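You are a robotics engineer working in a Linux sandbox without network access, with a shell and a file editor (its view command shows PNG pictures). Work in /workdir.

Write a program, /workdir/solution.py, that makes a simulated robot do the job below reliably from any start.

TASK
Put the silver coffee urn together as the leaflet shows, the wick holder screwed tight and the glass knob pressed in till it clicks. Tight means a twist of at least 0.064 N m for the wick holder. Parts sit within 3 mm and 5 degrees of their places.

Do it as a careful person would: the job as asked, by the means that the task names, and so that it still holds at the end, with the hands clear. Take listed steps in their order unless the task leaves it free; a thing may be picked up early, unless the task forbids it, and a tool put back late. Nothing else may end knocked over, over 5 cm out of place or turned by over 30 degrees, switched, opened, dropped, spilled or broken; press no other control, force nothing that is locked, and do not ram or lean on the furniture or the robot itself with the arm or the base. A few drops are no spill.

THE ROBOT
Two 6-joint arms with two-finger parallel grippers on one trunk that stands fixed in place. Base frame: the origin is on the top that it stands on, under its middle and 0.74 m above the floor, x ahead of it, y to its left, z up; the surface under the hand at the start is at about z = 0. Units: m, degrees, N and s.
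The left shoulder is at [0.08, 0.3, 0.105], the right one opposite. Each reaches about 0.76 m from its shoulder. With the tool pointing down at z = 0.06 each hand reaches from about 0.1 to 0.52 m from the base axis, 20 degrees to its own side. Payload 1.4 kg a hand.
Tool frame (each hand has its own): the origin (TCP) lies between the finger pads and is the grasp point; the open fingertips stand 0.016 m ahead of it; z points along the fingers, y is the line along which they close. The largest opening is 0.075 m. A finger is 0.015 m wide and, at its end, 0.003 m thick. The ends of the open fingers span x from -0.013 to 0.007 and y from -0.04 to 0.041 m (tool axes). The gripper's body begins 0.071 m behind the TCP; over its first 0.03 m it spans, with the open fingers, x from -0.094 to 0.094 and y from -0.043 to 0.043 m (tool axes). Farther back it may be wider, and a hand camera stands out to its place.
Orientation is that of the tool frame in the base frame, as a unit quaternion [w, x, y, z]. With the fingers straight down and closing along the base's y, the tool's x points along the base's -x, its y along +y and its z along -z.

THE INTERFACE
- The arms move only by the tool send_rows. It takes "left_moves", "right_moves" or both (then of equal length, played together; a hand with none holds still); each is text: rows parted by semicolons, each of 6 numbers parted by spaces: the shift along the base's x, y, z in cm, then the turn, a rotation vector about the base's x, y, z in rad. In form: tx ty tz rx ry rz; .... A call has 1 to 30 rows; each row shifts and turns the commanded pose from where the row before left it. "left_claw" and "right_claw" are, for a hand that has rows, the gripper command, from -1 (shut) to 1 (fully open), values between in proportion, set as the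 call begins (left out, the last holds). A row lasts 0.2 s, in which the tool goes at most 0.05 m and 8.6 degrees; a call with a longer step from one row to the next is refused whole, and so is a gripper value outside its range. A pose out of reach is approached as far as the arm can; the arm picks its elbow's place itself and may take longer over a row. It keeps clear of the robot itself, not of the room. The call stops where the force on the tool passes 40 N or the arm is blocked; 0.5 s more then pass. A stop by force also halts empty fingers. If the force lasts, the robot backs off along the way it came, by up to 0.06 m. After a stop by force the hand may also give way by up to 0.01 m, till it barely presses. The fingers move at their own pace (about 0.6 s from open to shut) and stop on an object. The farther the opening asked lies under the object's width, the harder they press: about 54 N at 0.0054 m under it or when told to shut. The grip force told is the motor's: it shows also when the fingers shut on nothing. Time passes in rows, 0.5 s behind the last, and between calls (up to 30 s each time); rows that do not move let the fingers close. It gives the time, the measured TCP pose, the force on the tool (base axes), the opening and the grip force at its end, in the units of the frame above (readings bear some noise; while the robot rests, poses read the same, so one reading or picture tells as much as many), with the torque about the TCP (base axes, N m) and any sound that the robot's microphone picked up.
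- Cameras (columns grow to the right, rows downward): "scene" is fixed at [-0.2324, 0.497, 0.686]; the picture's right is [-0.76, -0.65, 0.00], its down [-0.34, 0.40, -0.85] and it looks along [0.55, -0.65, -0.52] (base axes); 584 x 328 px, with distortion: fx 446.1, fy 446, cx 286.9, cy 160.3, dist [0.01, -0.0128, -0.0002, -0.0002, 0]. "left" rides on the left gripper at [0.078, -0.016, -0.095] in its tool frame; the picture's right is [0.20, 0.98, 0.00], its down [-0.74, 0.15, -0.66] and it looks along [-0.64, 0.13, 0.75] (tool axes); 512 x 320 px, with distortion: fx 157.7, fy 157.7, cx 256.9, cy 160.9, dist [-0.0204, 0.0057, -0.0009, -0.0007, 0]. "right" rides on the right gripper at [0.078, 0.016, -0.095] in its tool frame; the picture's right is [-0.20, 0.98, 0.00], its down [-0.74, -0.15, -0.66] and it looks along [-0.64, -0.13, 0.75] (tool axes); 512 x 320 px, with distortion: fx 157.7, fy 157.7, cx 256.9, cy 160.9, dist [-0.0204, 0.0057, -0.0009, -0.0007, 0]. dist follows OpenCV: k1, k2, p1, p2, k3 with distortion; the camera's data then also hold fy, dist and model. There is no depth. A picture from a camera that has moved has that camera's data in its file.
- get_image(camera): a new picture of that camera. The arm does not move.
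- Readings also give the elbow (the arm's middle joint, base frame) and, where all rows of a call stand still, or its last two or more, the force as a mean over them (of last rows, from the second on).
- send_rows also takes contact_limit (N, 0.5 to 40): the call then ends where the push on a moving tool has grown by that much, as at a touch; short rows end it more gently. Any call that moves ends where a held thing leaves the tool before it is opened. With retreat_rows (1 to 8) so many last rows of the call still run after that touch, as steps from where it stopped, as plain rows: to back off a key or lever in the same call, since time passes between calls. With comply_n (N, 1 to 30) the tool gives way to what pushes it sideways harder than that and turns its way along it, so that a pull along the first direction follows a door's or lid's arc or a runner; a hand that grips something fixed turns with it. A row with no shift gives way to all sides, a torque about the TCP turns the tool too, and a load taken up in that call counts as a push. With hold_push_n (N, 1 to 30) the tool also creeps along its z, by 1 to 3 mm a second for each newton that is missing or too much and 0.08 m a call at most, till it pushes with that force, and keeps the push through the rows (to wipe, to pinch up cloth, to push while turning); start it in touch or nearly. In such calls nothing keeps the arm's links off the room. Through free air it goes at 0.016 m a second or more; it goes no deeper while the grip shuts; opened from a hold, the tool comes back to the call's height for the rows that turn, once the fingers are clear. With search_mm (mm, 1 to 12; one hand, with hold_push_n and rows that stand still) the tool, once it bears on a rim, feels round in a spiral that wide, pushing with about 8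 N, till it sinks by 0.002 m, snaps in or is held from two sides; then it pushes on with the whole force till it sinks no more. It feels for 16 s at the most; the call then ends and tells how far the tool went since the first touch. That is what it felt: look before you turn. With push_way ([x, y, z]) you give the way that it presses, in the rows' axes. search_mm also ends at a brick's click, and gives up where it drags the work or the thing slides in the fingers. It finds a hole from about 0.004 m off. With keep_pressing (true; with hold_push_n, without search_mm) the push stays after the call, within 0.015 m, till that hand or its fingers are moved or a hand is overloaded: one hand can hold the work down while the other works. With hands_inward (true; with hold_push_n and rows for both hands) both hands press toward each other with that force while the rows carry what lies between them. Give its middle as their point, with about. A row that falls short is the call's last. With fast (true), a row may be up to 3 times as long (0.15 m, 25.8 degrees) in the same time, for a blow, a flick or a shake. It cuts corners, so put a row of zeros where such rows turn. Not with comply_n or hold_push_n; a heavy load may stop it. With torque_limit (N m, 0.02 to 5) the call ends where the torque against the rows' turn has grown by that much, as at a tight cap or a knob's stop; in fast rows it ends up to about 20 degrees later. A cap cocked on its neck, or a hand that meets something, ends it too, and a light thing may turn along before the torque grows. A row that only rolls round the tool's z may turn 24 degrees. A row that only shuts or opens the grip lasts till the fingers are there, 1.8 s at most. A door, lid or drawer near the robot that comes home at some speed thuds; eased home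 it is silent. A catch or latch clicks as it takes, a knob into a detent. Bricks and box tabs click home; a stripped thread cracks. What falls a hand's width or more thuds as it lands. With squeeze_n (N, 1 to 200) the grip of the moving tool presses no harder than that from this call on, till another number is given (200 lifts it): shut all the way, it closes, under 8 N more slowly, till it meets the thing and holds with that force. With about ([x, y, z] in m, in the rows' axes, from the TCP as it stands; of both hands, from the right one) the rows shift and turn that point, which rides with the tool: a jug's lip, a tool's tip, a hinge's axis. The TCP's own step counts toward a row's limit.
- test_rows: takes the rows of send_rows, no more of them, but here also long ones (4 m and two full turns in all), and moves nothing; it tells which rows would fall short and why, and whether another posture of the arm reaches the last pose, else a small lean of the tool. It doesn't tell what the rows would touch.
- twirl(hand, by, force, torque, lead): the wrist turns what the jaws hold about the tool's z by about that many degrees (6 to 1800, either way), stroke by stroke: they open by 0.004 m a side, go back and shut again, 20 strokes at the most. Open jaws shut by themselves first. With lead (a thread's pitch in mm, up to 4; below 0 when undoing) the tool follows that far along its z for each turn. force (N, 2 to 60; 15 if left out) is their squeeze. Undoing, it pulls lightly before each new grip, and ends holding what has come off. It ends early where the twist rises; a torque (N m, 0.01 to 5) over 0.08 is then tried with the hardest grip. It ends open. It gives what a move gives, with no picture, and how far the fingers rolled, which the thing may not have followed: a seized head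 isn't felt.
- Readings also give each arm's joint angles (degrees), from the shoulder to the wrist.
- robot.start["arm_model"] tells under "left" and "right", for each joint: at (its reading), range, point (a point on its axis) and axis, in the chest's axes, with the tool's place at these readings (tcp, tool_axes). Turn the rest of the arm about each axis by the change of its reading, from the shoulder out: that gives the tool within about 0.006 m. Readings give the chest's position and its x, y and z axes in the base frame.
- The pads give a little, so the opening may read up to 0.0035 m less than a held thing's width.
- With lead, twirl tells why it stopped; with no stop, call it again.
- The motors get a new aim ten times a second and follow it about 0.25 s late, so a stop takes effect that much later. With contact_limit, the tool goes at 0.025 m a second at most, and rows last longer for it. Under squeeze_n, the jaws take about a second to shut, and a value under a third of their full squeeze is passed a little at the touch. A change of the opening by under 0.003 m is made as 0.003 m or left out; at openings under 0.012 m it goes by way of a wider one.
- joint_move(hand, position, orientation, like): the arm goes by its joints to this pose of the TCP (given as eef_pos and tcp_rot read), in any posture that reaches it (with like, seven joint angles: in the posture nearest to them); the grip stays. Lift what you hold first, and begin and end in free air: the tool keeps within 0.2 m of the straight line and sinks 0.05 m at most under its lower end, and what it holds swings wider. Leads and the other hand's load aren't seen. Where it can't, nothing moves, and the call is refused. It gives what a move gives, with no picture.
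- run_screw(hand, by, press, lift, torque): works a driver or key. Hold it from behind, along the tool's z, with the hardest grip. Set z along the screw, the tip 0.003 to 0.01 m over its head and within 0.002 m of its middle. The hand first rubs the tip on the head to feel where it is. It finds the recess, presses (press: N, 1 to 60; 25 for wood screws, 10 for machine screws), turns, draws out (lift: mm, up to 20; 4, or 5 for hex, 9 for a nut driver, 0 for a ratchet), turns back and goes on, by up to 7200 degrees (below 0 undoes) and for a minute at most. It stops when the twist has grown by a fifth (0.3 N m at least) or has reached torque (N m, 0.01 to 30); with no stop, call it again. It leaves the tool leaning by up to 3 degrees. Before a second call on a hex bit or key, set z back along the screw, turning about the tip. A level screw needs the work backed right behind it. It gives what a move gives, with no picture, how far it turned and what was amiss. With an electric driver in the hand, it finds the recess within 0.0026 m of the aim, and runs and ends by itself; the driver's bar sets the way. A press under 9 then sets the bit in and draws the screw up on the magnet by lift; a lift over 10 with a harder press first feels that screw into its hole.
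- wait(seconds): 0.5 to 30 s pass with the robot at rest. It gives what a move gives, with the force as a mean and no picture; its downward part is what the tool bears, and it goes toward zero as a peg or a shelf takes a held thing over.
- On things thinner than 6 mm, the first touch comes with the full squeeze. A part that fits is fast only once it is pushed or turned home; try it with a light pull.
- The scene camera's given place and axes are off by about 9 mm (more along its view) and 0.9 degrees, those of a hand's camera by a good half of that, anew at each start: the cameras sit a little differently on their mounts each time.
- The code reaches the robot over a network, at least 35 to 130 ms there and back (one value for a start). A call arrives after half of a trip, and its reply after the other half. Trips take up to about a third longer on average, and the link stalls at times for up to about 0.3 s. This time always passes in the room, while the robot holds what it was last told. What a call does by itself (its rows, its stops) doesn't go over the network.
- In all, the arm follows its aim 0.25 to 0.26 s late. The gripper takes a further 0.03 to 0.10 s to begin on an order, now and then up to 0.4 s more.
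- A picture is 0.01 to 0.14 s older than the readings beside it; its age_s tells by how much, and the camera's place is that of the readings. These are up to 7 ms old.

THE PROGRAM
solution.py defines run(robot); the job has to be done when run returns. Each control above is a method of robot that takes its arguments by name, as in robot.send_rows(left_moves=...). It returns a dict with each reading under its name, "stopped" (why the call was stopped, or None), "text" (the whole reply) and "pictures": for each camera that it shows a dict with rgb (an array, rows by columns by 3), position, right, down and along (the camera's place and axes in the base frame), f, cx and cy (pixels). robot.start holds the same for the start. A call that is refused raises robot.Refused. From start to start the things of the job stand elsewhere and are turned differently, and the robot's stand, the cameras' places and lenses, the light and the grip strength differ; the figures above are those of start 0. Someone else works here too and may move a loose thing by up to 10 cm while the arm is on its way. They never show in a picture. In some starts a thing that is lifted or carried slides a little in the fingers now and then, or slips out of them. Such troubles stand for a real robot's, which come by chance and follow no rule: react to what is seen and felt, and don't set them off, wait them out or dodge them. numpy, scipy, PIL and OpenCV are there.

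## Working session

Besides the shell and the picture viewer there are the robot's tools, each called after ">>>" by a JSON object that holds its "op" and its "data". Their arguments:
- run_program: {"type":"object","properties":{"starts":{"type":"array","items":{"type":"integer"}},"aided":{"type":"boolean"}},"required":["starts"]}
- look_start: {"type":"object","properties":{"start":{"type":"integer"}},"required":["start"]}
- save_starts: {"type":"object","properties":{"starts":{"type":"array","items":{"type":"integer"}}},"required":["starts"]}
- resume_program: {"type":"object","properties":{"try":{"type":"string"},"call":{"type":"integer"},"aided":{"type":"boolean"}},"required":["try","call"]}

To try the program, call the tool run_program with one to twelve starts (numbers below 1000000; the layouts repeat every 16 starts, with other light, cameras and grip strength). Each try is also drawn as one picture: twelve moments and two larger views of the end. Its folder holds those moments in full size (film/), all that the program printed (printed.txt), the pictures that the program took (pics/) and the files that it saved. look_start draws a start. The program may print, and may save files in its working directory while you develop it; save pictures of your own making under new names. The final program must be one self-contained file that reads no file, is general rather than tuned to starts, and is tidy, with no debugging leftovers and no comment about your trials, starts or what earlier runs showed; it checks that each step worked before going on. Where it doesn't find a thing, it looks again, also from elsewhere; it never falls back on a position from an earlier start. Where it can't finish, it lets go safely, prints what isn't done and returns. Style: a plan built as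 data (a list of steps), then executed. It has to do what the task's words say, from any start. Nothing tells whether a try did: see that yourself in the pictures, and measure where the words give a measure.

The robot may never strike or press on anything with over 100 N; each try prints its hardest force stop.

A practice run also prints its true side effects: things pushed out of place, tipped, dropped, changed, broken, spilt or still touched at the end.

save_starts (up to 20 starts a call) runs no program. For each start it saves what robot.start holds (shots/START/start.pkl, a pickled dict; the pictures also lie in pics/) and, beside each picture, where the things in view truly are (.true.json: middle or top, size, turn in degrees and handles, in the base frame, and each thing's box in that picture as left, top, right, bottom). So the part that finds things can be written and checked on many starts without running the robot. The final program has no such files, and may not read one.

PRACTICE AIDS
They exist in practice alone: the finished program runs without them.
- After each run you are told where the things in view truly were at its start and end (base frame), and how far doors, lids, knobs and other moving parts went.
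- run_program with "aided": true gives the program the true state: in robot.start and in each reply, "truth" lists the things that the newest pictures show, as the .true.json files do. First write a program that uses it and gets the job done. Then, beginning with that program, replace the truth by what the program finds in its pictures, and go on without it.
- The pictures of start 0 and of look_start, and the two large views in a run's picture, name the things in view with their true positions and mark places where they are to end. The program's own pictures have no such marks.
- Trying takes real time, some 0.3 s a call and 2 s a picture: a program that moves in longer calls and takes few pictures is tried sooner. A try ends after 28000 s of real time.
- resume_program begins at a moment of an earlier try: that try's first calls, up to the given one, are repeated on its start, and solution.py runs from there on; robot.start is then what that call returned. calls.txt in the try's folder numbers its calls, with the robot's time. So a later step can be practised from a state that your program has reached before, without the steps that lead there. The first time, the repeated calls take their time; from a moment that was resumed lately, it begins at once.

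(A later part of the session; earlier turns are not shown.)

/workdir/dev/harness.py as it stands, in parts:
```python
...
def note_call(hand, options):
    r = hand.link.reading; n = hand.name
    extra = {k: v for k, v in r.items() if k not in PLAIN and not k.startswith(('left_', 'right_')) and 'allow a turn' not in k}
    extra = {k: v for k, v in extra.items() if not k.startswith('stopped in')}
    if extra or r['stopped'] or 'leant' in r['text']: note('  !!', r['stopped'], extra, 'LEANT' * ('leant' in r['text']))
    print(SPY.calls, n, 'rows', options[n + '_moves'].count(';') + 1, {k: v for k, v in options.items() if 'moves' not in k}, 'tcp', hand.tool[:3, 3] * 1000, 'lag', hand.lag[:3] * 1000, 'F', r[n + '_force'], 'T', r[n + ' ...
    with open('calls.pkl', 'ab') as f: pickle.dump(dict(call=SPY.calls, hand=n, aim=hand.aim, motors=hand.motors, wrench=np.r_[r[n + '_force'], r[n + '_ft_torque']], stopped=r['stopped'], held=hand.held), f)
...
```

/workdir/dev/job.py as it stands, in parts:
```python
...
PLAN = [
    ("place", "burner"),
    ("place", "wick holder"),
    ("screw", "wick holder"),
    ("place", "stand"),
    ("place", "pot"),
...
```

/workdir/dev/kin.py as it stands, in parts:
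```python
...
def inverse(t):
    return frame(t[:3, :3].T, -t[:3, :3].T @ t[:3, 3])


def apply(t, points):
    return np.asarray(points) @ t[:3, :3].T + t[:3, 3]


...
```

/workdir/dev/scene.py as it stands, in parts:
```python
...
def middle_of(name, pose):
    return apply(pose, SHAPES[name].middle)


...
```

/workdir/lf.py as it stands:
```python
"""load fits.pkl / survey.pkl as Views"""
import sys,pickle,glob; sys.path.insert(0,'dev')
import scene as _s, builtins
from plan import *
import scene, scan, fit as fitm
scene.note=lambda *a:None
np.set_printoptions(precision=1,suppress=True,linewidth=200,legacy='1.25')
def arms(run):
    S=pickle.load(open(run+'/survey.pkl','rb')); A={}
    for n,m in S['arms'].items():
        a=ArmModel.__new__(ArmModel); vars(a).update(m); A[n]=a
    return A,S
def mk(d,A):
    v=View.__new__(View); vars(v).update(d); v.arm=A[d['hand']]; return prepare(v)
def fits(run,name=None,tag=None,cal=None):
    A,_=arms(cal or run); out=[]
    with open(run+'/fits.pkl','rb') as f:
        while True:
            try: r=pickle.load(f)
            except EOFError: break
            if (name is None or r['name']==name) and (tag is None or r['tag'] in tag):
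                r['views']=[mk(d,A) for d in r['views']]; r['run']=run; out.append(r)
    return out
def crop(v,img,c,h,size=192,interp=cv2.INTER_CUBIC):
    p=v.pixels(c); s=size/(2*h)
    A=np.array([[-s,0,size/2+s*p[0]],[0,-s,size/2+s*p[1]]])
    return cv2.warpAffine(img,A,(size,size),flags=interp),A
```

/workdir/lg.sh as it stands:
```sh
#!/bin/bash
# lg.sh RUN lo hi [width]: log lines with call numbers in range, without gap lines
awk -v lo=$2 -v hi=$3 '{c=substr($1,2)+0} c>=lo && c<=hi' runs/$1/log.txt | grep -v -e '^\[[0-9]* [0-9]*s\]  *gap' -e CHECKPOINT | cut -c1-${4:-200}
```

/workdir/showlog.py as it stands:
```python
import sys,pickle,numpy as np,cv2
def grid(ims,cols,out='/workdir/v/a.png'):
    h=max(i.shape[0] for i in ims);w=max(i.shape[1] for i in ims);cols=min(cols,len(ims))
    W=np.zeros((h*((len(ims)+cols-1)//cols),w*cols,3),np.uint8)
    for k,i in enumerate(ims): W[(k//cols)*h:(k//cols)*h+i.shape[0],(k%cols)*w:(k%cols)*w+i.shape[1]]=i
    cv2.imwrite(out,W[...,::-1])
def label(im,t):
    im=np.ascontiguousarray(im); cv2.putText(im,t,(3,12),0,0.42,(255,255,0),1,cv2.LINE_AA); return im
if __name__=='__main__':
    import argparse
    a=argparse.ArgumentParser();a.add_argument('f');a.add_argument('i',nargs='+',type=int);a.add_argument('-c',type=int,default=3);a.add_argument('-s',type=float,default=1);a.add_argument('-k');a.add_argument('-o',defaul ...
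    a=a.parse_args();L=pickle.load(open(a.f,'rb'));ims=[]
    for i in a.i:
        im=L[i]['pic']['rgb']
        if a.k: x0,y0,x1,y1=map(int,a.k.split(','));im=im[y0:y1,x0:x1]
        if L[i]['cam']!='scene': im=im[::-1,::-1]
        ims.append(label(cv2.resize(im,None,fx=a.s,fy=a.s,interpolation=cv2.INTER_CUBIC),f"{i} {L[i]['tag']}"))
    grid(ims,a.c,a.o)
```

```bash
cd /workdir && grep -e SEAT -e LEFT -e 'base ' runs/021_start56/log.txt | cut -c1-175 | sed 's/moved.*true@/true@/' | tail -n +9 | head -28; grep '!!' runs/021_start*/log.txt | cut -c1-210
```

```text
[348 354s] base plinth score 0.52 [52.] at [217.9 86. -1.7] tilt 1.6 true@348 [219. 85. 7.] yaw -142.0 tilt 0
[351 360s] base plinth score 0.55 [55.] at [217.9 85.5 -1.6] tilt 1.6 true@351 [219. 85. 7.] yaw -142.0 tilt 0
[356 376s] LEFT stand [0. 0. 0.] 4.1
[365 402s] LEFT stand [ 1.4 -0. 0. ] 5.0
[374 428s] LEFT stand [ 0.7 -1.2 0. ] 4.7
[382 451s] LEFT stand [-0.7 -1.2 0. ] 1.7
[393 462s] SEAT stand [-1.3 0.7 1.3] tilt 0.8 true@393 [218. 86. 39.] yaw -41.0 tilt 0 | true@393 [219. 85. 7.] yaw -142.0 tilt 0
[419 488s] base stand score 0.42 [42.] at [217.3 86.4 7.3] tilt 0.4 true@419 [218. 86. 39.] yaw -41.0 tilt 0
[421 492s] base stand score 0.41 [41.] at [217.4 86.4 7.1] tilt 0.4 true@421 [218. 86. 39.] yaw -41.0 tilt 0
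[428 512s] LEFT pot [0. 0. 0.] -1.8
[439 522s] SEAT pot [ 0.3 -1. -0.8] tilt 1.5 true@439 [228. 98. 107.] yaw 143.0 tilt 0 | true@439 [218. 86. 39.] yaw -41.0 tilt 0
[463 552s] base pot score 0.64 [64.] at [218.2 86. 62. ] tilt 1.3 true@463 [228. 98. 107.] yaw 143.0 tilt 0
[466 558s] base pot score 0.49 [49.] at [217.8 85.7 62.5] tilt 1.4 true@466 [228. 98. 107.] yaw 143.0 tilt 0
[473 578s] LEFT stem [0. 0. 0.] -0.4
[484 588s] SEAT stem [ 0.6 0.4 -0.5] tilt 1.2 true@484 [218. 86. 112.] yaw 149.0 tilt 0 | true@484 [228. 98. 107.] yaw 143.0 tilt 0
[564 621s] base pot score 0.56 [56.] at [217.3 84.9 62.4] tilt 1.7 true@564 [228. 98. 107.] yaw 143.0 tilt 0
[566 625s] base pot score 0.57 [57.] at [217.3 86.1 62.4] tilt 1.3 true@566 [228. 98. 107.] yaw 143.0 tilt 0
[575 652s] LEFT basket [0. 0. 0.] -0.8
[586 662s] SEAT basket [ 1. -1.1 0.8] tilt 0.9 true@586 [219. 85. 125.] yaw 124.0 tilt 0 | true@586 [228. 98. 107.] yaw 143.0 tilt 0
[688 702s] base pot score 0.59 [59.] at [217.9 85.7 62.4] tilt 1.6 true@688 [228. 98. 107.] yaw 143.0 tilt 0
[690 706s] base pot score 0.58 [58.] at [217.5 85.7 62.4] tilt 1.5 true@690 [228. 98. 107.] yaw 143.0 tilt 0
[700 735s] LEFT spreader [0. 0. 0.] -1.0
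[711 743s] SEAT spreader [ 0.8 -0. -0.4] tilt 1.0 true@711 [219. 85. 148.] yaw 143.0 tilt 0 | true@711 [228. 98. 107.] yaw 143.0 tilt 0
[743 771s] base pot score 0.53 [53.] at [217.6 85.3 62.3] tilt 1.6 true@743 [228. 98. 107.] yaw 143.0 tilt 0
[745 775s] base pot score 0.45 [45.] at [217.4 85.6 62.1] tilt 1.6 true@745 [228. 98. 107.] yaw 143.0 tilt 0
[753 798s] LEFT lid [0. 0. 0.] -0.7
[764 808s] SEAT lid [-0.5 1.4 -0.6] tilt 1.2 true@764 [218. 86. 162.] yaw -86.0 tilt 0 | true@764 [228. 98. 107.] yaw 143.0 tilt 0
runs/021_start45/log.txt:[1140 761s]  !! stopped in row 8 (right hand): the arm was blocked; the commanded pose is now the measured one {'the right forearm leant on something, up to 11 N': '', 'stops so far': 1
runs/021_start45/log.txt:[1150 765s]  !! None {'stops so far': 1} 
runs/021_start45/log.txt:[1151 768s]  !! None {'stops so far': 1} 
runs/021_start45/log.txt:[1155 771s]  !! None {'stops so far': 1} 
runs/021_start45/log.txt:[1156 772s]  !! None {'stops so far': 1} 
runs/021_start45/log.txt:[1160 775s]  !! None {'stops so far': 1} 
runs/021_start45/log.txt:[1161 777s]  !! None {'stops so far': 1} 
runs/021_start45/log.txt:[1164 780s]  !! None {'stops so far': 1} 
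runs/021_start45/log.txt:[1168 783s]  !! None {'stops so far': 1} 
runs/021_start45/log.txt:[1169 785s]  !! None {'stops so far': 1} 
runs/021_start45/log.txt:[1172 788s]  !! None {'stops so far': 1} 
runs/021_start45/log.txt:[1176 792s]  !! None {'the right forearm leant on something, up to 13 N': '', 'stops so far': 1} LEANT
runs/021_start45/log.txt:[1177 796s]  !! None {'stops so far': 1} 
runs/021_start45/log.txt:[1178 798s]  !! None {'stops so far': 1} 
runs/021_start45/log.txt:[1179 799s]  !! None {'stops so far': 1} 
runs/021_start45/log.txt:[1180 802s]  !! None {'stops so far': 1} 
runs/021_start45/log.txt:[1190 808s]  !! None {'stops so far': 1} 
runs/021_start45/log.txt:[1191 810s]  !! None {'stops so far': 1} 
runs/021_start45/log.txt:[1194 813s]  !! None {'stops so far': 1} 
runs/021_start45/log.txt:[1200 815s]  !! None {'stops so far': 1} 
runs/021_start45/log.txt:[1201 817s]  !! None {'stops so far': 1} 
runs/021_start45/log.txt:[1204 820s]  !! None {'stops so far': 1} 
runs/021_start45/log.txt:[1207 824s]  !! None {'stops so far': 1} 
runs/021_start45/log.txt:[1210 826s]  !! None {'stops so far': 1} 
runs/021_start45/log.txt:[1214 830s]  !! None {'stops so far': 1} 
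runs/021_start45/log.txt:[1215 835s]  !! None {'stops so far': 1} 
runs/021_start45/log.txt:[1216 836s]  !! None {'stops so far': 1} 
runs/021_start45/log.txt:[1217 838s]  !! None {'stops so far': 1} 
runs/021_start45/log.txt:[1218 841s]  !! None {'stops so far': 1} 
runs/021_start45/log.txt:[1221 846s]  !! None {'stops so far': 1} 
runs/021_start45/log.txt:[1223 850s]  !! None {'stops so far': 1} 
runs/021_start45/log.txt:[1224 853s]  !! None {'stops so far': 1} 
runs/021_start45/log.txt:[1225 856s]  !! None {'stops so far': 1} 
runs/021_start45/log.txt:[1226 857s]  !! None {'stops so far': 1} 
runs/021_start45/log.txt:[1227 858s]  !! None {'stops so far': 1} 
runs/021_start45/log.txt:[1228 859s]  !! None {'stops so far': 1} 
runs/021_start45/log.txt:[1229 862s]  !! None {'stops so far': 1} 
runs/021_start45/log.txt:[1241 867s]  !! None {'stops so far': 1} 
runs/021_start45/log.txt:[1245 869s]  !! None {'stops so far': 1} 
runs/021_start45/log.txt:[1246 870s]  !! None {'stops so far': 1} 
runs/021_start45/log.txt:[1260 875s]  !! None {'stops so far': 1} 
runs/021_start45/log.txt:[1261 878s]  !! None {'stops so far': 1} 
runs/021_start45/log.txt:[1264 880s]  !! None {'stops so far': 1} 
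runs/021_start45/log.txt:[1268 883s]  !! None {'stops so far': 1} 
runs/021_start45/log.txt:[1269 885s]  !! None {'stops so far': 1} 
runs/021_start45/log.txt:[1272 887s]  !! None {'stops so far': 1} 
runs/021_start45/log.txt:[1276 892s]  !! None {'stops so far': 1} 
runs/021_start45/log.txt:[1277 896s]  !! None {'stops so far': 1} 
runs/021_start45/log.txt:[1278 898s]  !! None {'stops so far': 1} 
runs/021_start45/log.txt:[1279 902s]  !! None {'stops so far': 1} 
runs/021_start45/log.txt:[1290 908s]  !! None {'stops so far': 1} 
runs/021_start45/log.txt:[1291 910s]  !! None {'stops so far': 1} 
runs/021_start45/log.txt:[1294 912s]  !! None {'stops so far': 1} 
runs/021_start45/log.txt:[1299 914s]  !! None {'stops so far': 1} 
runs/021_start45/log.txt:[1300 916s]  !! None {'stops so far': 1} 
runs/021_start45/log.txt:[1303 919s]  !! None {'stops so far': 1} 
runs/021_start45/log.txt:[1306 923s]  !! None {'stops so far': 1} 
runs/021_start45/log.txt:[1309 926s]  !! None {'stops so far': 1} 
runs/021_start45/log.txt:[1314 930s]  !! None {'stops so far': 1} 
runs/021_start45/log.txt:[1315 933s]  !! None {'stops so far': 1} 
runs/021_start45/log.txt:[1316 937s]  !! None {'stops so far': 1} 
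runs/021_start45/log.txt:[1317 939s]  !! None {'stops so far': 1} 
runs/021_start45/log.txt:[1318 943s]  !! None {'stops so far': 1} 
runs/021_start45/log.txt:[1328 947s]  !! None {'stops so far': 1} 
runs/021_start45/log.txt:[1329 949s]  !! None {'stops so far': 1} 
runs/021_start45/log.txt:[1332 952s]  !! None {'stops so far': 1} 
runs/021_start45/log.txt:[1335 955s]  !! None {'stops so far': 1} 
runs/021_start45/log.txt:[1338 958s]  !! None {'stops so far': 1} 
runs/021_start45/log.txt:[1341 962s]  !! None {'stops so far': 1} 
runs/021_start45/log.txt:[1344 963s]  !! None {'stops so far': 1} 
runs/021_start45/log.txt:[1348 968s]  !! None {'stops so far': 1} 
runs/021_start45/log.txt:[1349 972s]  !! None {'stops so far': 1} 
runs/021_start45/log.txt:[1350 974s]  !! None {'stops so far': 1} 
runs/021_start45/log.txt:[1351 975s]  !! None {'stops so far': 1} 
runs/021_start45/log.txt:[1352 978s]  !! None {'stops so far': 1} 
runs/021_start45/log.txt:[1361 981s]  !! None {'stops so far': 1} 
runs/021_start45/log.txt:[1364 984s]  !! None {'stops so far': 1} 
runs/021_start45/log.txt:[1367 986s]  !! None {'stops so far': 1} 
runs/021_start45/log.txt:[1370 989s]  !! None {'stops so far': 1} 
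runs/021_start45/log.txt:[1373 993s]  !! None {'stops so far': 1} 
runs/021_start45/log.txt:[1376 995s]  !! None {'stops so far': 1} 
runs/021_start45/log.txt:[1380 997s]  !! None {'stops so far': 1} 
runs/021_start45/log.txt:[1381 1002s]  !! None {'stops so far': 1} 
runs/021_start45/log.txt:[1382 1005s]  !! None {'stops so far': 1} 
runs/021_start45/log.txt:[1383 1006s]  !! None {'stops so far': 1} 
runs/021_start45/log.txt:[1384 1008s]  !! None {'stops so far': 1} 
runs/021_start45/log.txt:[1385 1011s]  !! None {'stops so far': 1} 
runs/021_start47/log.txt:[1525 1533s]  !! stopped in row 9 (right hand): the held thing left the tool; the commanded pose is now the measured one {} 
runs/021_start50/log.txt:[1112 1163s]  !! None {'the right forearm leant on something, up to 11 N': ''} LEANT
runs/021_start52/log.txt:[194 123s]  !! stopped in row 3 (left hand): the held thing left the tool; the commanded pose is now the measured one {} 
runs/021_start52/log.txt:[768 655s]  !! stopped in row 6 (right hand): the held thing left the tool; the commanded pose is now the measured one {} 
runs/021_start55/log.txt:[469 456s]  !! stopped in row 11 (right hand): the force on the tool passed its limit at 65 N (the readings are from after the stop); the commanded pose is now the measured one {'stops 
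runs/021_start55/log.txt:[479 462s]  !! None {'stops so far': '1, the hardest at 65 N'} 
runs/021_start55/log.txt:[480 464s]  !! None {'stops so far': '1, the hardest at 65 N'} 
runs/021_start55/log.txt:[484 468s]  !! None {'stops so far': '1, the hardest at 65 N'} 
runs/021_start55/log.txt:[485 469s]  !! None {'stops so far': '1, the hardest at 65 N'} 
runs/021_start55/log.txt:[489 471s]  !! None {'stops so far': '1, the hardest at 65 N'} 
runs/021_start55/log.txt:[490 473s]  !! None {'stops so far': '1, the hardest at 65 N'} 
runs/021_start55/log.txt:[493 476s]  !! None {'stops so far': '1, the hardest at 65 N'} 
runs/021_start55/log.txt:[497 479s]  !! None {'stops so far': '1, the hardest at 65 N'} 
runs/021_start55/log.txt:[498 482s]  !! None {'stops so far': '1, the hardest at 65 N'} 
runs/021_start55/log.txt:[501 484s]  !! None {'stops so far': '1, the hardest at 65 N'} 
runs/021_start55/log.txt:[506 489s]  !! None {'stops so far': '1, the hardest at 65 N'} 
runs/021_start55/log.txt:[507 493s]  !! None {'stops so far': '1, the hardest at 65 N'} 
runs/021_start55/log.txt:[508 496s]  !! None {'stops so far': '1, the hardest at 65 N'} 
runs/021_start55/log.txt:[509 498s]  !! None {'stops so far': '1, the hardest at 65 N'} 
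runs/021_start55/log.txt:[510 499s]  !! None {'stops so far': '1, the hardest at 65 N'} 
runs/021_start55/log.txt:[511 502s]  !! None {'stops so far': '1, the hardest at 65 N'} 
runs/021_start55/log.txt:[514 507s]  !! None {'stops so far': '1, the hardest at 65 N'} 
runs/021_start55/log.txt:[516 511s]  !! None {'stops so far': '1, the hardest at 65 N'} 
runs/021_start55/log.txt:[517 513s]  !! None {'stops so far': '1, the hardest at 65 N'} 
runs/021_start55/log.txt:[518 516s]  !! None {'stops so far': '1, the hardest at 65 N'} 
runs/021_start55/log.txt:[519 519s]  !! None {'stops so far': '1, the hardest at 65 N'} 
runs/021_start55/log.txt:[520 520s]  !! None {'stops so far': '1, the hardest at 65 N'} 
runs/021_start55/log.txt:[521 521s]  !! None {'stops so far': '1, the hardest at 65 N'} 
runs/021_start55/log.txt:[522 523s]  !! None {'stops so far': '1, the hardest at 65 N'} 
runs/021_start55/log.txt:[523 526s]  !! None {'stops so far': '1, the hardest at 65 N'} 
runs/021_start55/log.txt:[533 530s]  !! None {'stops so far': '1, the hardest at 65 N'} 
runs/021_start55/log.txt:[534 532s]  !! None {'stops so far': '1, the hardest at 65 N'} 
runs/021_start55/log.txt:[537 534s]  !! None {'stops so far': '1, the hardest at 65 N'} 
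runs/021_start55/log.txt:[541 538s]  !! None {'stops so far': '1, the hardest at 65 N'} 
runs/021_start55/log.txt:[542 540s]  !! None {'stops so far': '1, the hardest at 65 N'} 
runs/021_start55/log.txt:[545 542s]  !! None {'stops so far': '1, the hardest at 65 N'} 
runs/021_start55/log.txt:[549 546s]  !! None {'stops so far': '1, the hardest at 65 N'} 
runs/021_start55/log.txt:[550 548s]  !! None {'stops so far': '1, the hardest at 65 N'} 
runs/021_start55/log.txt:[553 550s]  !! None {'stops so far': '1, the hardest at 65 N'} 
runs/021_start55/log.txt:[557 553s]  !! None {'stops so far': '1, the hardest at 65 N'} 
runs/021_start55/log.txt:[558 557s]  !! None {'stops so far': '1, the hardest at 65 N'} 
runs/021_start55/log.txt:[559 560s]  !! None {'stops so far': '1, the hardest at 65 N'} 
runs/021_start55/log.txt:[560 562s]  !! None {'stops so far': '1, the hardest at 65 N'} 
runs/021_start55/log.txt:[561 563s]  !! None {'stops so far': '1, the hardest at 65 N'} 
runs/021_start55/log.txt:[562 566s]  !! None {'stops so far': '1, the hardest at 65 N'} 
runs/021_start55/log.txt:[565 570s]  !! None {'stops so far': '1, the hardest at 65 N'} 
runs/021_start55/log.txt:[567 573s]  !! None {'stops so far': '1, the hardest at 65 N'} 
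runs/021_start55/log.txt:[568 576s]  !! None {'stops so far': '1, the hardest at 65 N'} 
runs/021_start55/log.txt:[569 579s]  !! None {'stops so far': '1, the hardest at 65 N'} 
runs/021_start55/log.txt:[570 582s]  !! None {'stops so far': '1, the hardest at 65 N'} 
runs/021_start55/log.txt:[571 583s]  !! None {'stops so far': '1, the hardest at 65 N'} 
runs/021_start55/log.txt:[572 584s]  !! None {'stops so far': '1, the hardest at 65 N'} 
runs/021_start55/log.txt:[573 586s]  !! None {'stops so far': '1, the hardest at 65 N'} 
runs/021_start55/log.txt:[574 589s]  !! None {'stops so far': '1, the hardest at 65 N'} 
runs/021_start55/log.txt:[583 593s]  !! None {'stops so far': '1, the hardest at 65 N'} 
runs/021_start55/log.txt:[587 596s]  !! None {'stops so far': '1, the hardest at 65 N'} 
runs/021_start55/log.txt:[588 597s]  !! None {'stops so far': '1, the hardest at 65 N'} 
runs/021_start55/log.txt:[592 599s]  !! None {'stops so far': '1, the hardest at 65 N'} 
runs/021_start55/log.txt:[593 601s]  !! None {'stops so far': '1, the hardest at 65 N'} 
runs/021_start55/log.txt:[596 604s]  !! None {'stops so far': '1, the hardest at 65 N'} 
runs/021_start55/log.txt:[600 609s]  !! None {'stops so far': '1, the hardest at 65 N'} 
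runs/021_start55/log.txt:[601 610s]  !! None {'stops so far': '1, the hardest at 65 N'} 
runs/021_start55/log.txt:[604 612s]  !! None {'stops so far': '1, the hardest at 65 N'} 
runs/021_start55/log.txt:[613 616s]  !! None {'stops so far': '1, the hardest at 65 N'} 
runs/021_start55/log.txt:[614 620s]  !! None {'stops so far': '1, the hardest at 65 N'} 
runs/021_start55/log.txt:[615 624s]  !! None {'stops so far': '1, the hardest at 65 N'} 
runs/021_start55/log.txt:[616 627s]  !! None {'stops so far': '1, the hardest at 65 N'} 
runs/021_start55/log.txt:[617 628s]  !! None {'stops so far': '1, the hardest at 65 N'} 
runs/021_start55/log.txt:[618 630s]  !! None {'stops so far': '1, the hardest at 65 N'} 
runs/021_start55/log.txt:[619 633s]  !! None {'stops so far': '1, the hardest at 65 N'} 
runs/021_start55/log.txt:[623 638s]  !! None {'stops so far': '1, the hardest at 65 N'} 
runs/021_start55/log.txt:[624 640s]  !! None {'stops so far': '1, the hardest at 65 N'} 
runs/021_start55/log.txt:[626 644s]  !! None {'stops so far': '1, the hardest at 65 N'} 
runs/021_start55/log.txt:[627 646s]  !! None {'stops so far': '1, the hardest at 65 N'} 
runs/021_start55/log.txt:[628 650s]  !! None {'stops so far': '1, the hardest at 65 N'} 
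runs/021_start55/log.txt:[629 652s]  !! None {'stops so far': '1, the hardest at 65 N'} 
runs/021_start55/log.txt:[630 653s]  !! None {'stops so far': '1, the hardest at 65 N'} 
runs/021_start55/log.txt:[631 654s]  !! None {'stops so far': '1, the hardest at 65 N'} 
runs/021_start55/log.txt:[632 656s]  !! None {'stops so far': '1, the hardest at 65 N'} 
runs/021_start55/log.txt:[633 659s]  !! None {'stops so far': '1, the hardest at 65 N'} 
runs/021_start55/log.txt:[643 662s]  !! None {'stops so far': '1, the hardest at 65 N'} 
runs/021_start55/log.txt:[644 666s]  !! None {'stops so far': '1, the hardest at 65 N'} 
runs/021_start55/log.txt:[648 668s]  !! None {'stops so far': '1, the hardest at 65 N'} 
runs/021_start55/log.txt:[649 670s]  !! None {'stops so far': '1, the hardest at 65 N'} 
runs/021_start55/log.txt:[653 672s]  !! None {'stops so far': '1, the hardest at 65 N'} 
runs/021_start55/log.txt:[654 674s]  !! None {'stops so far': '1, the hardest at 65 N'} 
runs/021_start55/log.txt:[658 676s]  !! None {'stops so far': '1, the hardest at 65 N'} 
runs/021_start55/log.txt:[659 679s]  !! None {'stops so far': '1, the hardest at 65 N'} 
runs/021_start55/log.txt:[663 683s]  !! None {'stops so far': '1, the hardest at 65 N'} 
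runs/021_start55/log.txt:[664 685s]  !! None {'stops so far': '1, the hardest at 65 N'} 
runs/021_start55/log.txt:[667 687s]  !! None {'stops so far': '1, the hardest at 65 N'} 
runs/021_start55/log.txt:[671 690s]  !! None {'stops so far': '1, the hardest at 65 N'} 
runs/021_start55/log.txt:[672 695s]  !! None {'stops so far': '1, the hardest at 65 N'} 
runs/021_start55/log.txt:[673 698s]  !! None {'stops so far': '1, the hardest at 65 N'} 
runs/021_start55/log.txt:[674 699s]  !! None {'stops so far': '1, the hardest at 65 N'} 
runs/021_start55/log.txt:[675 703s]  !! None {'stops so far': '1, the hardest at 65 N'} 
runs/021_start55/log.txt:[679 708s]  !! None {'stops so far': '1, the hardest at 65 N'} 
runs/021_start55/log.txt:[680 711s]  !! None {'stops so far': '1, the hardest at 65 N'} 
runs/021_start55/log.txt:[682 715s]  !! None {'stops so far': '1, the hardest at 65 N'} 
runs/021_start55/log.txt:[683 718s]  !! None {'stops so far': '1, the hardest at 65 N'} 
runs/021_start55/log.txt:[684 721s]  !! None {'stops so far': '1, the hardest at 65 N'} 
runs/021_start55/log.txt:[685 724s]  !! None {'stops so far': '1, the hardest at 65 N'} 
runs/021_start55/log.txt:[686 724s]  !! None {'stops so far': '1, the hardest at 65 N'} 
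runs/021_start55/log.txt:[687 726s]  !! None {'stops so far': '1, the hardest at 65 N'} 
runs/021_start55/log.txt:[688 727s]  !! None {'stops so far': '1, the hardest at 65 N'} 
runs/021_start55/log.txt:[689 730s]  !! None {'stops so far': '1, the hardest at 65 N'} 
runs/021_start55/log.txt:[699 735s]  !! None {'stops so far': '1, the hardest at 65 N'} 
runs/021_start55/log.txt:[700 737s]  !! None {'stops so far': '1, the hardest at 65 N'} 
runs/021_start55/log.txt:[703 739s]  !! None {'stops so far': '1, the hardest at 65 N'} 
runs/021_start55/log.txt:[707 741s]  !! None {'stops so far': '1, the hardest at 65 N'} 
runs/021_start55/log.txt:[708 743s]  !! None {'stops so far': '1, the hardest at 65 N'} 
runs/021_start55/log.txt:[711 746s]  !! None {'stops so far': '1, the hardest at 65 N'} 
runs/021_start55/log.txt:[714 750s]  !! None {'stops so far': '1, the hardest at 65 N'} 
runs/021_start55/log.txt:[717 751s]  !! None {'stops so far': '1, the hardest at 65 N'} 
runs/021_start55/log.txt:[721 755s]  !! None {'stops so far': '1, the hardest at 65 N'} 
runs/021_start55/log.txt:[722 760s]  !! None {'stops so far': '1, the hardest at 65 N'} 
runs/021_start55/log.txt:[723 763s]  !! None {'stops so far': '1, the hardest at 65 N'} 
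runs/021_start55/log.txt:[724 764s]  !! None {'stops so far': '1, the hardest at 65 N'} 
runs/021_start55/log.txt:[725 768s]  !! None {'stops so far': '1, the hardest at 65 N'} 
runs/021_start55/log.txt:[729 773s]  !! None {'stops so far': '1, the hardest at 65 N'} 
runs/021_start55/log.txt:[730 775s]  !! None {'stops so far': '1, the hardest at 65 N'} 
runs/021_start55/log.txt:[732 779s]  !! None {'stops so far': '1, the hardest at 65 N'} 
runs/021_start55/log.txt:[733 782s]  !! None {'stops so far': '1, the hardest at 65 N'} 
runs/021_start55/log.txt:[734 784s]  !! None {'stops so far': '1, the hardest at 65 N'} 
runs/021_start55/log.txt:[735 787s]  !! None {'stops so far': '1, the hardest at 65 N'} 
runs/021_start55/log.txt:[736 788s]  !! None {'stops so far': '1, the hardest at 65 N'} 
runs/021_start55/log.txt:[737 789s]  !! None {'stops so far': '1, the hardest at 65 N'} 
runs/021_start55/log.txt:[738 790s]  !! None {'stops so far': '1, the hardest at 65 N'} 
runs/021_start55/log.txt:[739 794s]  !! None {'stops so far': '1, the hardest at 65 N'} 
runs/021_start56/log.txt:[798 836s]  !! None {'the right forearm leant on something, up to 8 N': ''} LEANT
runs/021_start56/log.txt:[799 841s]  !! None {'the right forearm leant on something, up to 16 N': ''} LEANT
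runs/021_start56/log.txt:[800 843s]  !! None {'the right forearm leant on something, up to 17 N': ''} LEANT
runs/021_start56/log.txt:[801 847s]  !! None {'the right forearm leant on something, up to 9 N': ''} LEANT
```

```bash
cd /workdir && ./lg.sh 021_start42 100 415 170 | grep -v -e search -e File -e '~~' | sed 's/moved/mv/' | head -30
```

```text
[210 119s] grasp burner right [ 48.5 1.1 126.2 52.8 0.6 28.5] pitch 0
[214 143s] hover burner score 0.65 [65.] at [ 215.2 -149.8 4.1] tilt 1.1 mv [-0.5 0.4 -0.2] [ 0.2 -0.1 -0. ] true@214 [ 204. -154. 23.] yaw -139.0 tilt 0
[220 155s] held burner score 0.63 [63.] at [-0.3 -0.7 22.4] tilt 178.8 mv [-0.6 -0.7 0.3] [ 0.6 -0.7 -0. ] 
[220 155s] TROUBLE place burner the right hand can't set the burner down
[221 155s]   true@221 [ 200. -157. 28.] yaw -139.0 tilt 2
[224 158s] placing burner 1.43 [ 39.4 2. 125.7 52.3 0.8 -19.1]
[243 189s] inspect burner score 0.61 [63. 53.] at [ 216. -151.  4.4] tilt 0.9 mv [0.2 0.4 0.3] [ 0.6 0.9 -14.3] true@243 [ 204. -155. 23.] yaw 164.0 tilt 0
[363 189s] grasp burner right [ 48.2 0.7 126.5 52.5 0.5 27.8] pitch 0
[367 213s] hover burner score 0.64 [64.] at [ 215.9 -150.9 4. ] tilt 1.1 mv [-0.1 0.1 -0.4] [ 0.2 0. -0. ] true@367 [ 204. -155. 23.] yaw 164.0 tilt 0
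[373 225s] held burner score 0.59 [59.] at [-2.2 -0.5 24.2] tilt 179.3 mv [-0.4 -0.5 0.3] [-0.2 -0.5 0. ] 
[374 225s] placing burner 2.86 [-13.7 -5.5 132.6 53.1 0. -8.6]
[377 230s] held burner score 0.63 [63.] at [-2.2 -0.7 25. ] tilt 179.6 mv [ 0. -0.3 0.8] [0.1 1.1 0. ] 
[377 230s] base plinth score 0.69 [69.] at [ 236.6 -338.8 -4.2] tilt 1.1 mv [-0.4 0.3 -0.1] [-0.3 -0.2 0. ] true@377 [ 224. -343. 7.] yaw 86.0 tilt 0
[379 234s] held burner score 0.73 [73.] at [-2.3 -0.8 24.9] tilt 179.8 mv [-0.2 -0. -0.1] [ 0.2 -0.6 0. ] 
[379 234s] base plinth score 0.70 [70.] at [ 236.4 -339.6 -4.3] tilt 1.2 mv [-0.2 -0.8 -0.1] [-0.5 -0.1 0. ] true@379 [ 224. -343. 7.] yaw 86.0 tilt 0
[383 246s] LEFT burner [0. 0. 0.] -0.8
[394 256s] inspect burner score 0.56 [54. 51.] at [ 236.1 -339.5 4.5] tilt 3.2 mv [-1.1 1.1 1.4] [1.8 2.7 7.3] true@394 [ 224. -343. 23.] yaw 66.0 tilt 0
[394 256s] SEAT burner [-0. -0.2 0.8] tilt 1.9 true@394 [ 224. -343. 23.] yaw 66.0 tilt 0 | true@394 [ 224. -343. 7.] yaw 86.0 tilt 0
[402 263s] inspect wick holder score 0.64 [63. 55.] at [ 344. -159.4 2.7] tilt 2.2 mv [ 0.7 0.1 -0.1] [-0.3 0.2 -0.1] true@402 [ 333. -164. 19.] yaw 79.0 tilt 0
[408 263s] grasp wick holder right [ 18.3 17.7 108.3 55.4 1. -75.4] pitch 0
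[414 273s] hover wick holder score 0.00 [0.] at [ 344. -159.4 2.7] tilt 2.2 mv [0. 0. 0.] [0. 0. 0.] true@413 [ 333. -164. 19.] yaw 79.0 tilt 0
[414 273s] TROUBLE place wick holder the wick holder is not where it was
[415 273s]   true@415 [ 333. -164. 19.] yaw 79.0 tilt 0
```

```bash
cd /workdir
sed -i "s/if not k.startswith('stopped in')}/if not k.startswith(('stopped in', 'stops so far'))}/" dev/harness.py
./lg.sh 021_start47 625 700 185 | grep -v -e search -e 'grasp' | sed 's/moved/mv/' | head -12; echo; ./lg.sh 021_start52 755 900 165 | sed 's/moved/mv/' | head -12
python3 - <<'EOF'
import glob,cv2
from showlog import grid
F=[f for f in sorted(glob.glob('runs/021_start47/ov/*.jpg')) if 640<=int(f.split('/')[-1][:4])<=700][:6]+[f for f in sorted(glob.glob('runs/021_start52/ov/*.jpg')) if 765<=int(f.split('/')[-1][:4])<=1130][:6]
grid([cv2.imread(f)[...,::-1] for f in F],6)
EOF
```

```text
[626 586s] inspect stem score 0.64 [57. 66.] at [ 295.9 -235.8 5.3] tilt 1.9 mv [ 0.1 -0.1 -0.2] [-0.5 0.3 0.6] true@626 [ 301. -232. 53.] yaw -90.0 tilt 0
[632 593s] hover stem score 0.55 [55.] at [ 295.6 -236.2 5.5] tilt 1.8 mv [-0.4 -0.4 0.2] [ 0.4 -0. -0. ] true@632 [ 301. -232. 53.] yaw -90.0 tilt 0
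[636 599s] held stem score 0.58 [58.] at [44.3 0.3 74. ] tilt 145.8 mv [-0.4 0.3 -0.3] [-0.3 -0.6 0.2] 
[637 599s] placing stem 0.0 [61.5 13.8 86.8 45.4 -0.4 -0.2]
[645 605s] held stem score 0.50 [50.] at [44.3 0.3 73.9] tilt 145.7 mv [-0. 0. -0.] [-0. 0.1 0. ] 
[645 605s] base pot score 0.57 [57.] at [273.2 82.1 60.2] tilt 1.5 mv [0.8 0. 0.1] [ 0. -0.3 -0. ] true@645 [284. 96. 107.] yaw 133.0 tilt 0
[648 610s] base pot score 0.40 [40.] at [273.4 81.1 60.2] tilt 1.3 mv [ 0.4 -1. 0. ] [-0.7 -0.6 0. ] true@648 [284. 96. 107.] yaw 133.0 tilt 0
[653 624s] LEFT stem [0. 0. 0.] 2.5
[664 633s] inspect stem score 0.38 [38. 33.] at [272.8 80.9 71.5] tilt 1.2 mv [-1. -0.2 3. ] [-0.4 1.3 0. ] true@664 [272. 85. 112.] yaw -42.0 tilt 0
[664 633s] SEAT stem [-0.9 -0.4 5.8] tilt 0.7 true@664 [272. 85. 112.] yaw -42.0 tilt 0 | true@664 [284. 96. 107.] yaw 133.0 tilt 0
[664 633s] TROUBLE place stem the stem doesn't sit right
[665 633s]   true@665 [272. 85. 112.] yaw -42.0 tilt 0

[755 632s] grasp spreader right [ 27.8 -29.2 148.5 41.6 -9.1 -25.1] pitch 20
[759 641s] hover spreader score 0.68 [68.] at [ 220. -227.  6.8] tilt 0.6 mv [-0.2 -0.6 0.6] [-0.2 0.2 -0. ] true@759 [ 211. -227. 15.] yaw -71.0 tilt 0
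[765 652s] held spreader score 0.66 [66.] at [ 3. 0.1 22.4] tilt 159.8 mv [-0.6 0.1 0.5] [-0.9 -0. 0.4] 
[766 652s] placing spreader 1.58 [61.7 30. 58.2 71.5 -1.3 -0.1]
[768 655s]  !! stopped in row 6 (right hand): the held thing left the tool; the commanded pose is now the measured one {} 
[768 655s] TROUBLE place spreader the right arm has stopped: stopped in row 6 (right hand): the held thing left the tool; the commanded pose is now the measured one
[769 655s]   true@769 [ 293. -210. 31.] yaw 6.0 tilt 35
[781 662s] search spreader [0.13, 0.16, 0.17, 0.16, 0.18] 0.18 [ 445.9 -148.2 -1.7] 5.3
[796 675s] search spreader [0.3, 0.33, 0.14, 0.21, 0.19] 0.34 [ 484.2 -300.7 -2.7] 15.9
[804 685s] inspect spreader score 0.19 [26. 11.] at [ 485.8 -300.1 -5.7] tilt 19.8 mv [ 1.6 0.5 -3.1] [-0.3 3.9 0.3] true@804 [ 293. -210. 31.] yaw 6.0 tilt 35
[804 685s] search spreader [0.15, 0.17, 0.27, 0.17, 0.17] 0.28 [ 498.5 -358.6 23.4] 9.5
[816 696s] search spreader [0.25, 0.27, 0.24, 0.25, 0.23] 0.28 [ 487.2 -300.1 -8.2] 17.6
```

View /workdir/v/a.png

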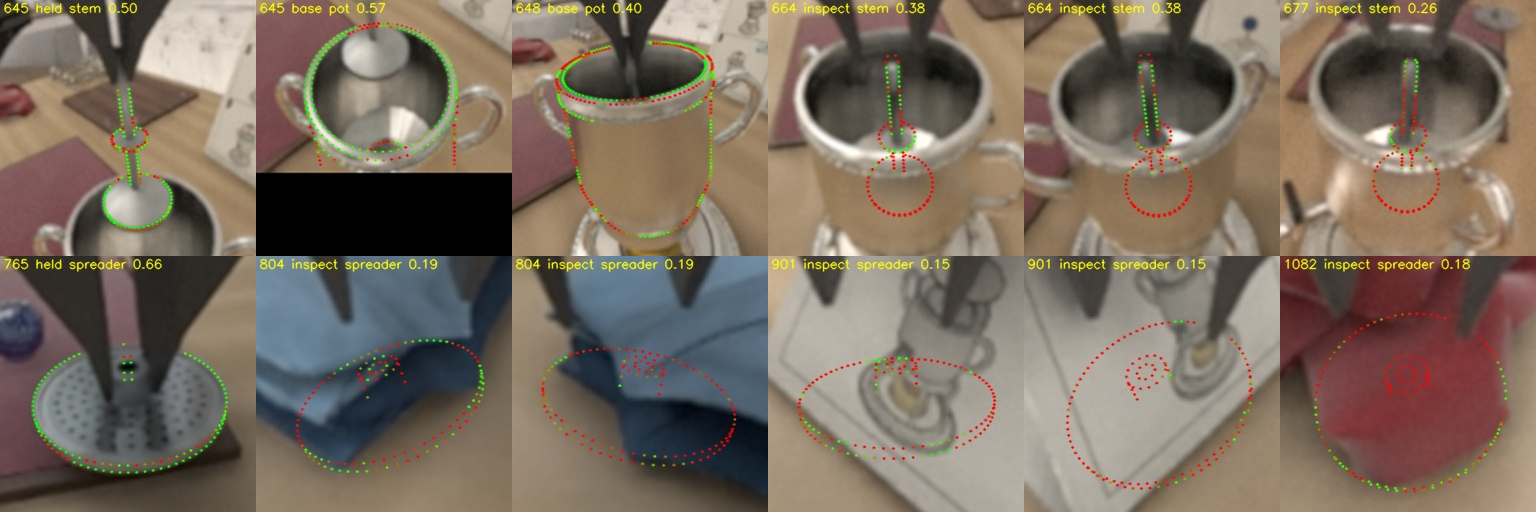

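```bash
cd /workdir
cat > kd.py <<'EOF'
from lf import *
from showlog import grid
import os
def data():
    out=[]
    for run in sorted(glob.glob('runs/021_start*')):
        for r in fits(run,'knob',('trial',)):
            t=r['truth']['glass knob']; r['tilt']=t['tilt']; r['true']=t
            if t['call']>=r['call']-2: out.append(r)
    return out
if __name__=='__main__':
    D=data(); print(len(D),sorted(r['tilt'] for r in D)); ims=[]
    pick=[next(r for r in D[k:] if abs(r['tilt']-t)<4) for t,k in ((0,3),(53,0),(90,20),(127,0),(180,0),(90,50)) if any(abs(r['tilt']-t)<4 for r in D[k:])]
    for r in pick:
        for v in r['views']:
            c=apply(inverse(v.pose),middle_of('knob',r['pose'])); h=0.023*v.focal[0]/c[2]
            ims.append(crop(v,(255*(v.rgb/255.)**.7).astype(np.uint8),c,h,170)[0])
    grid(ims,6)
EOF
python3 kd.py
```

```text
82 [0, 0, 0, 0, 0, 0, 0, 0, 0, 0, 0, 0, 0, 0, 0, 0, 0, 0, 0, 0, 52, 52, 52, 52, 53, 53, 53, 53, 53, 90, 90, 90, 90, 90, 90, 90, 90, 90, 90, 90, 90, 90, 90, 90, 90, 90, 90, 90, 90, 90, 90, 90, 90, 90, 90, 90, 90, 90, 90, 90, 90, 90, 90, 90, 126, 126, 127, 127, 127, 127, 127, 127, 127, 127, 127, 162, 162, 162, 180, 180, 180, 180]
```

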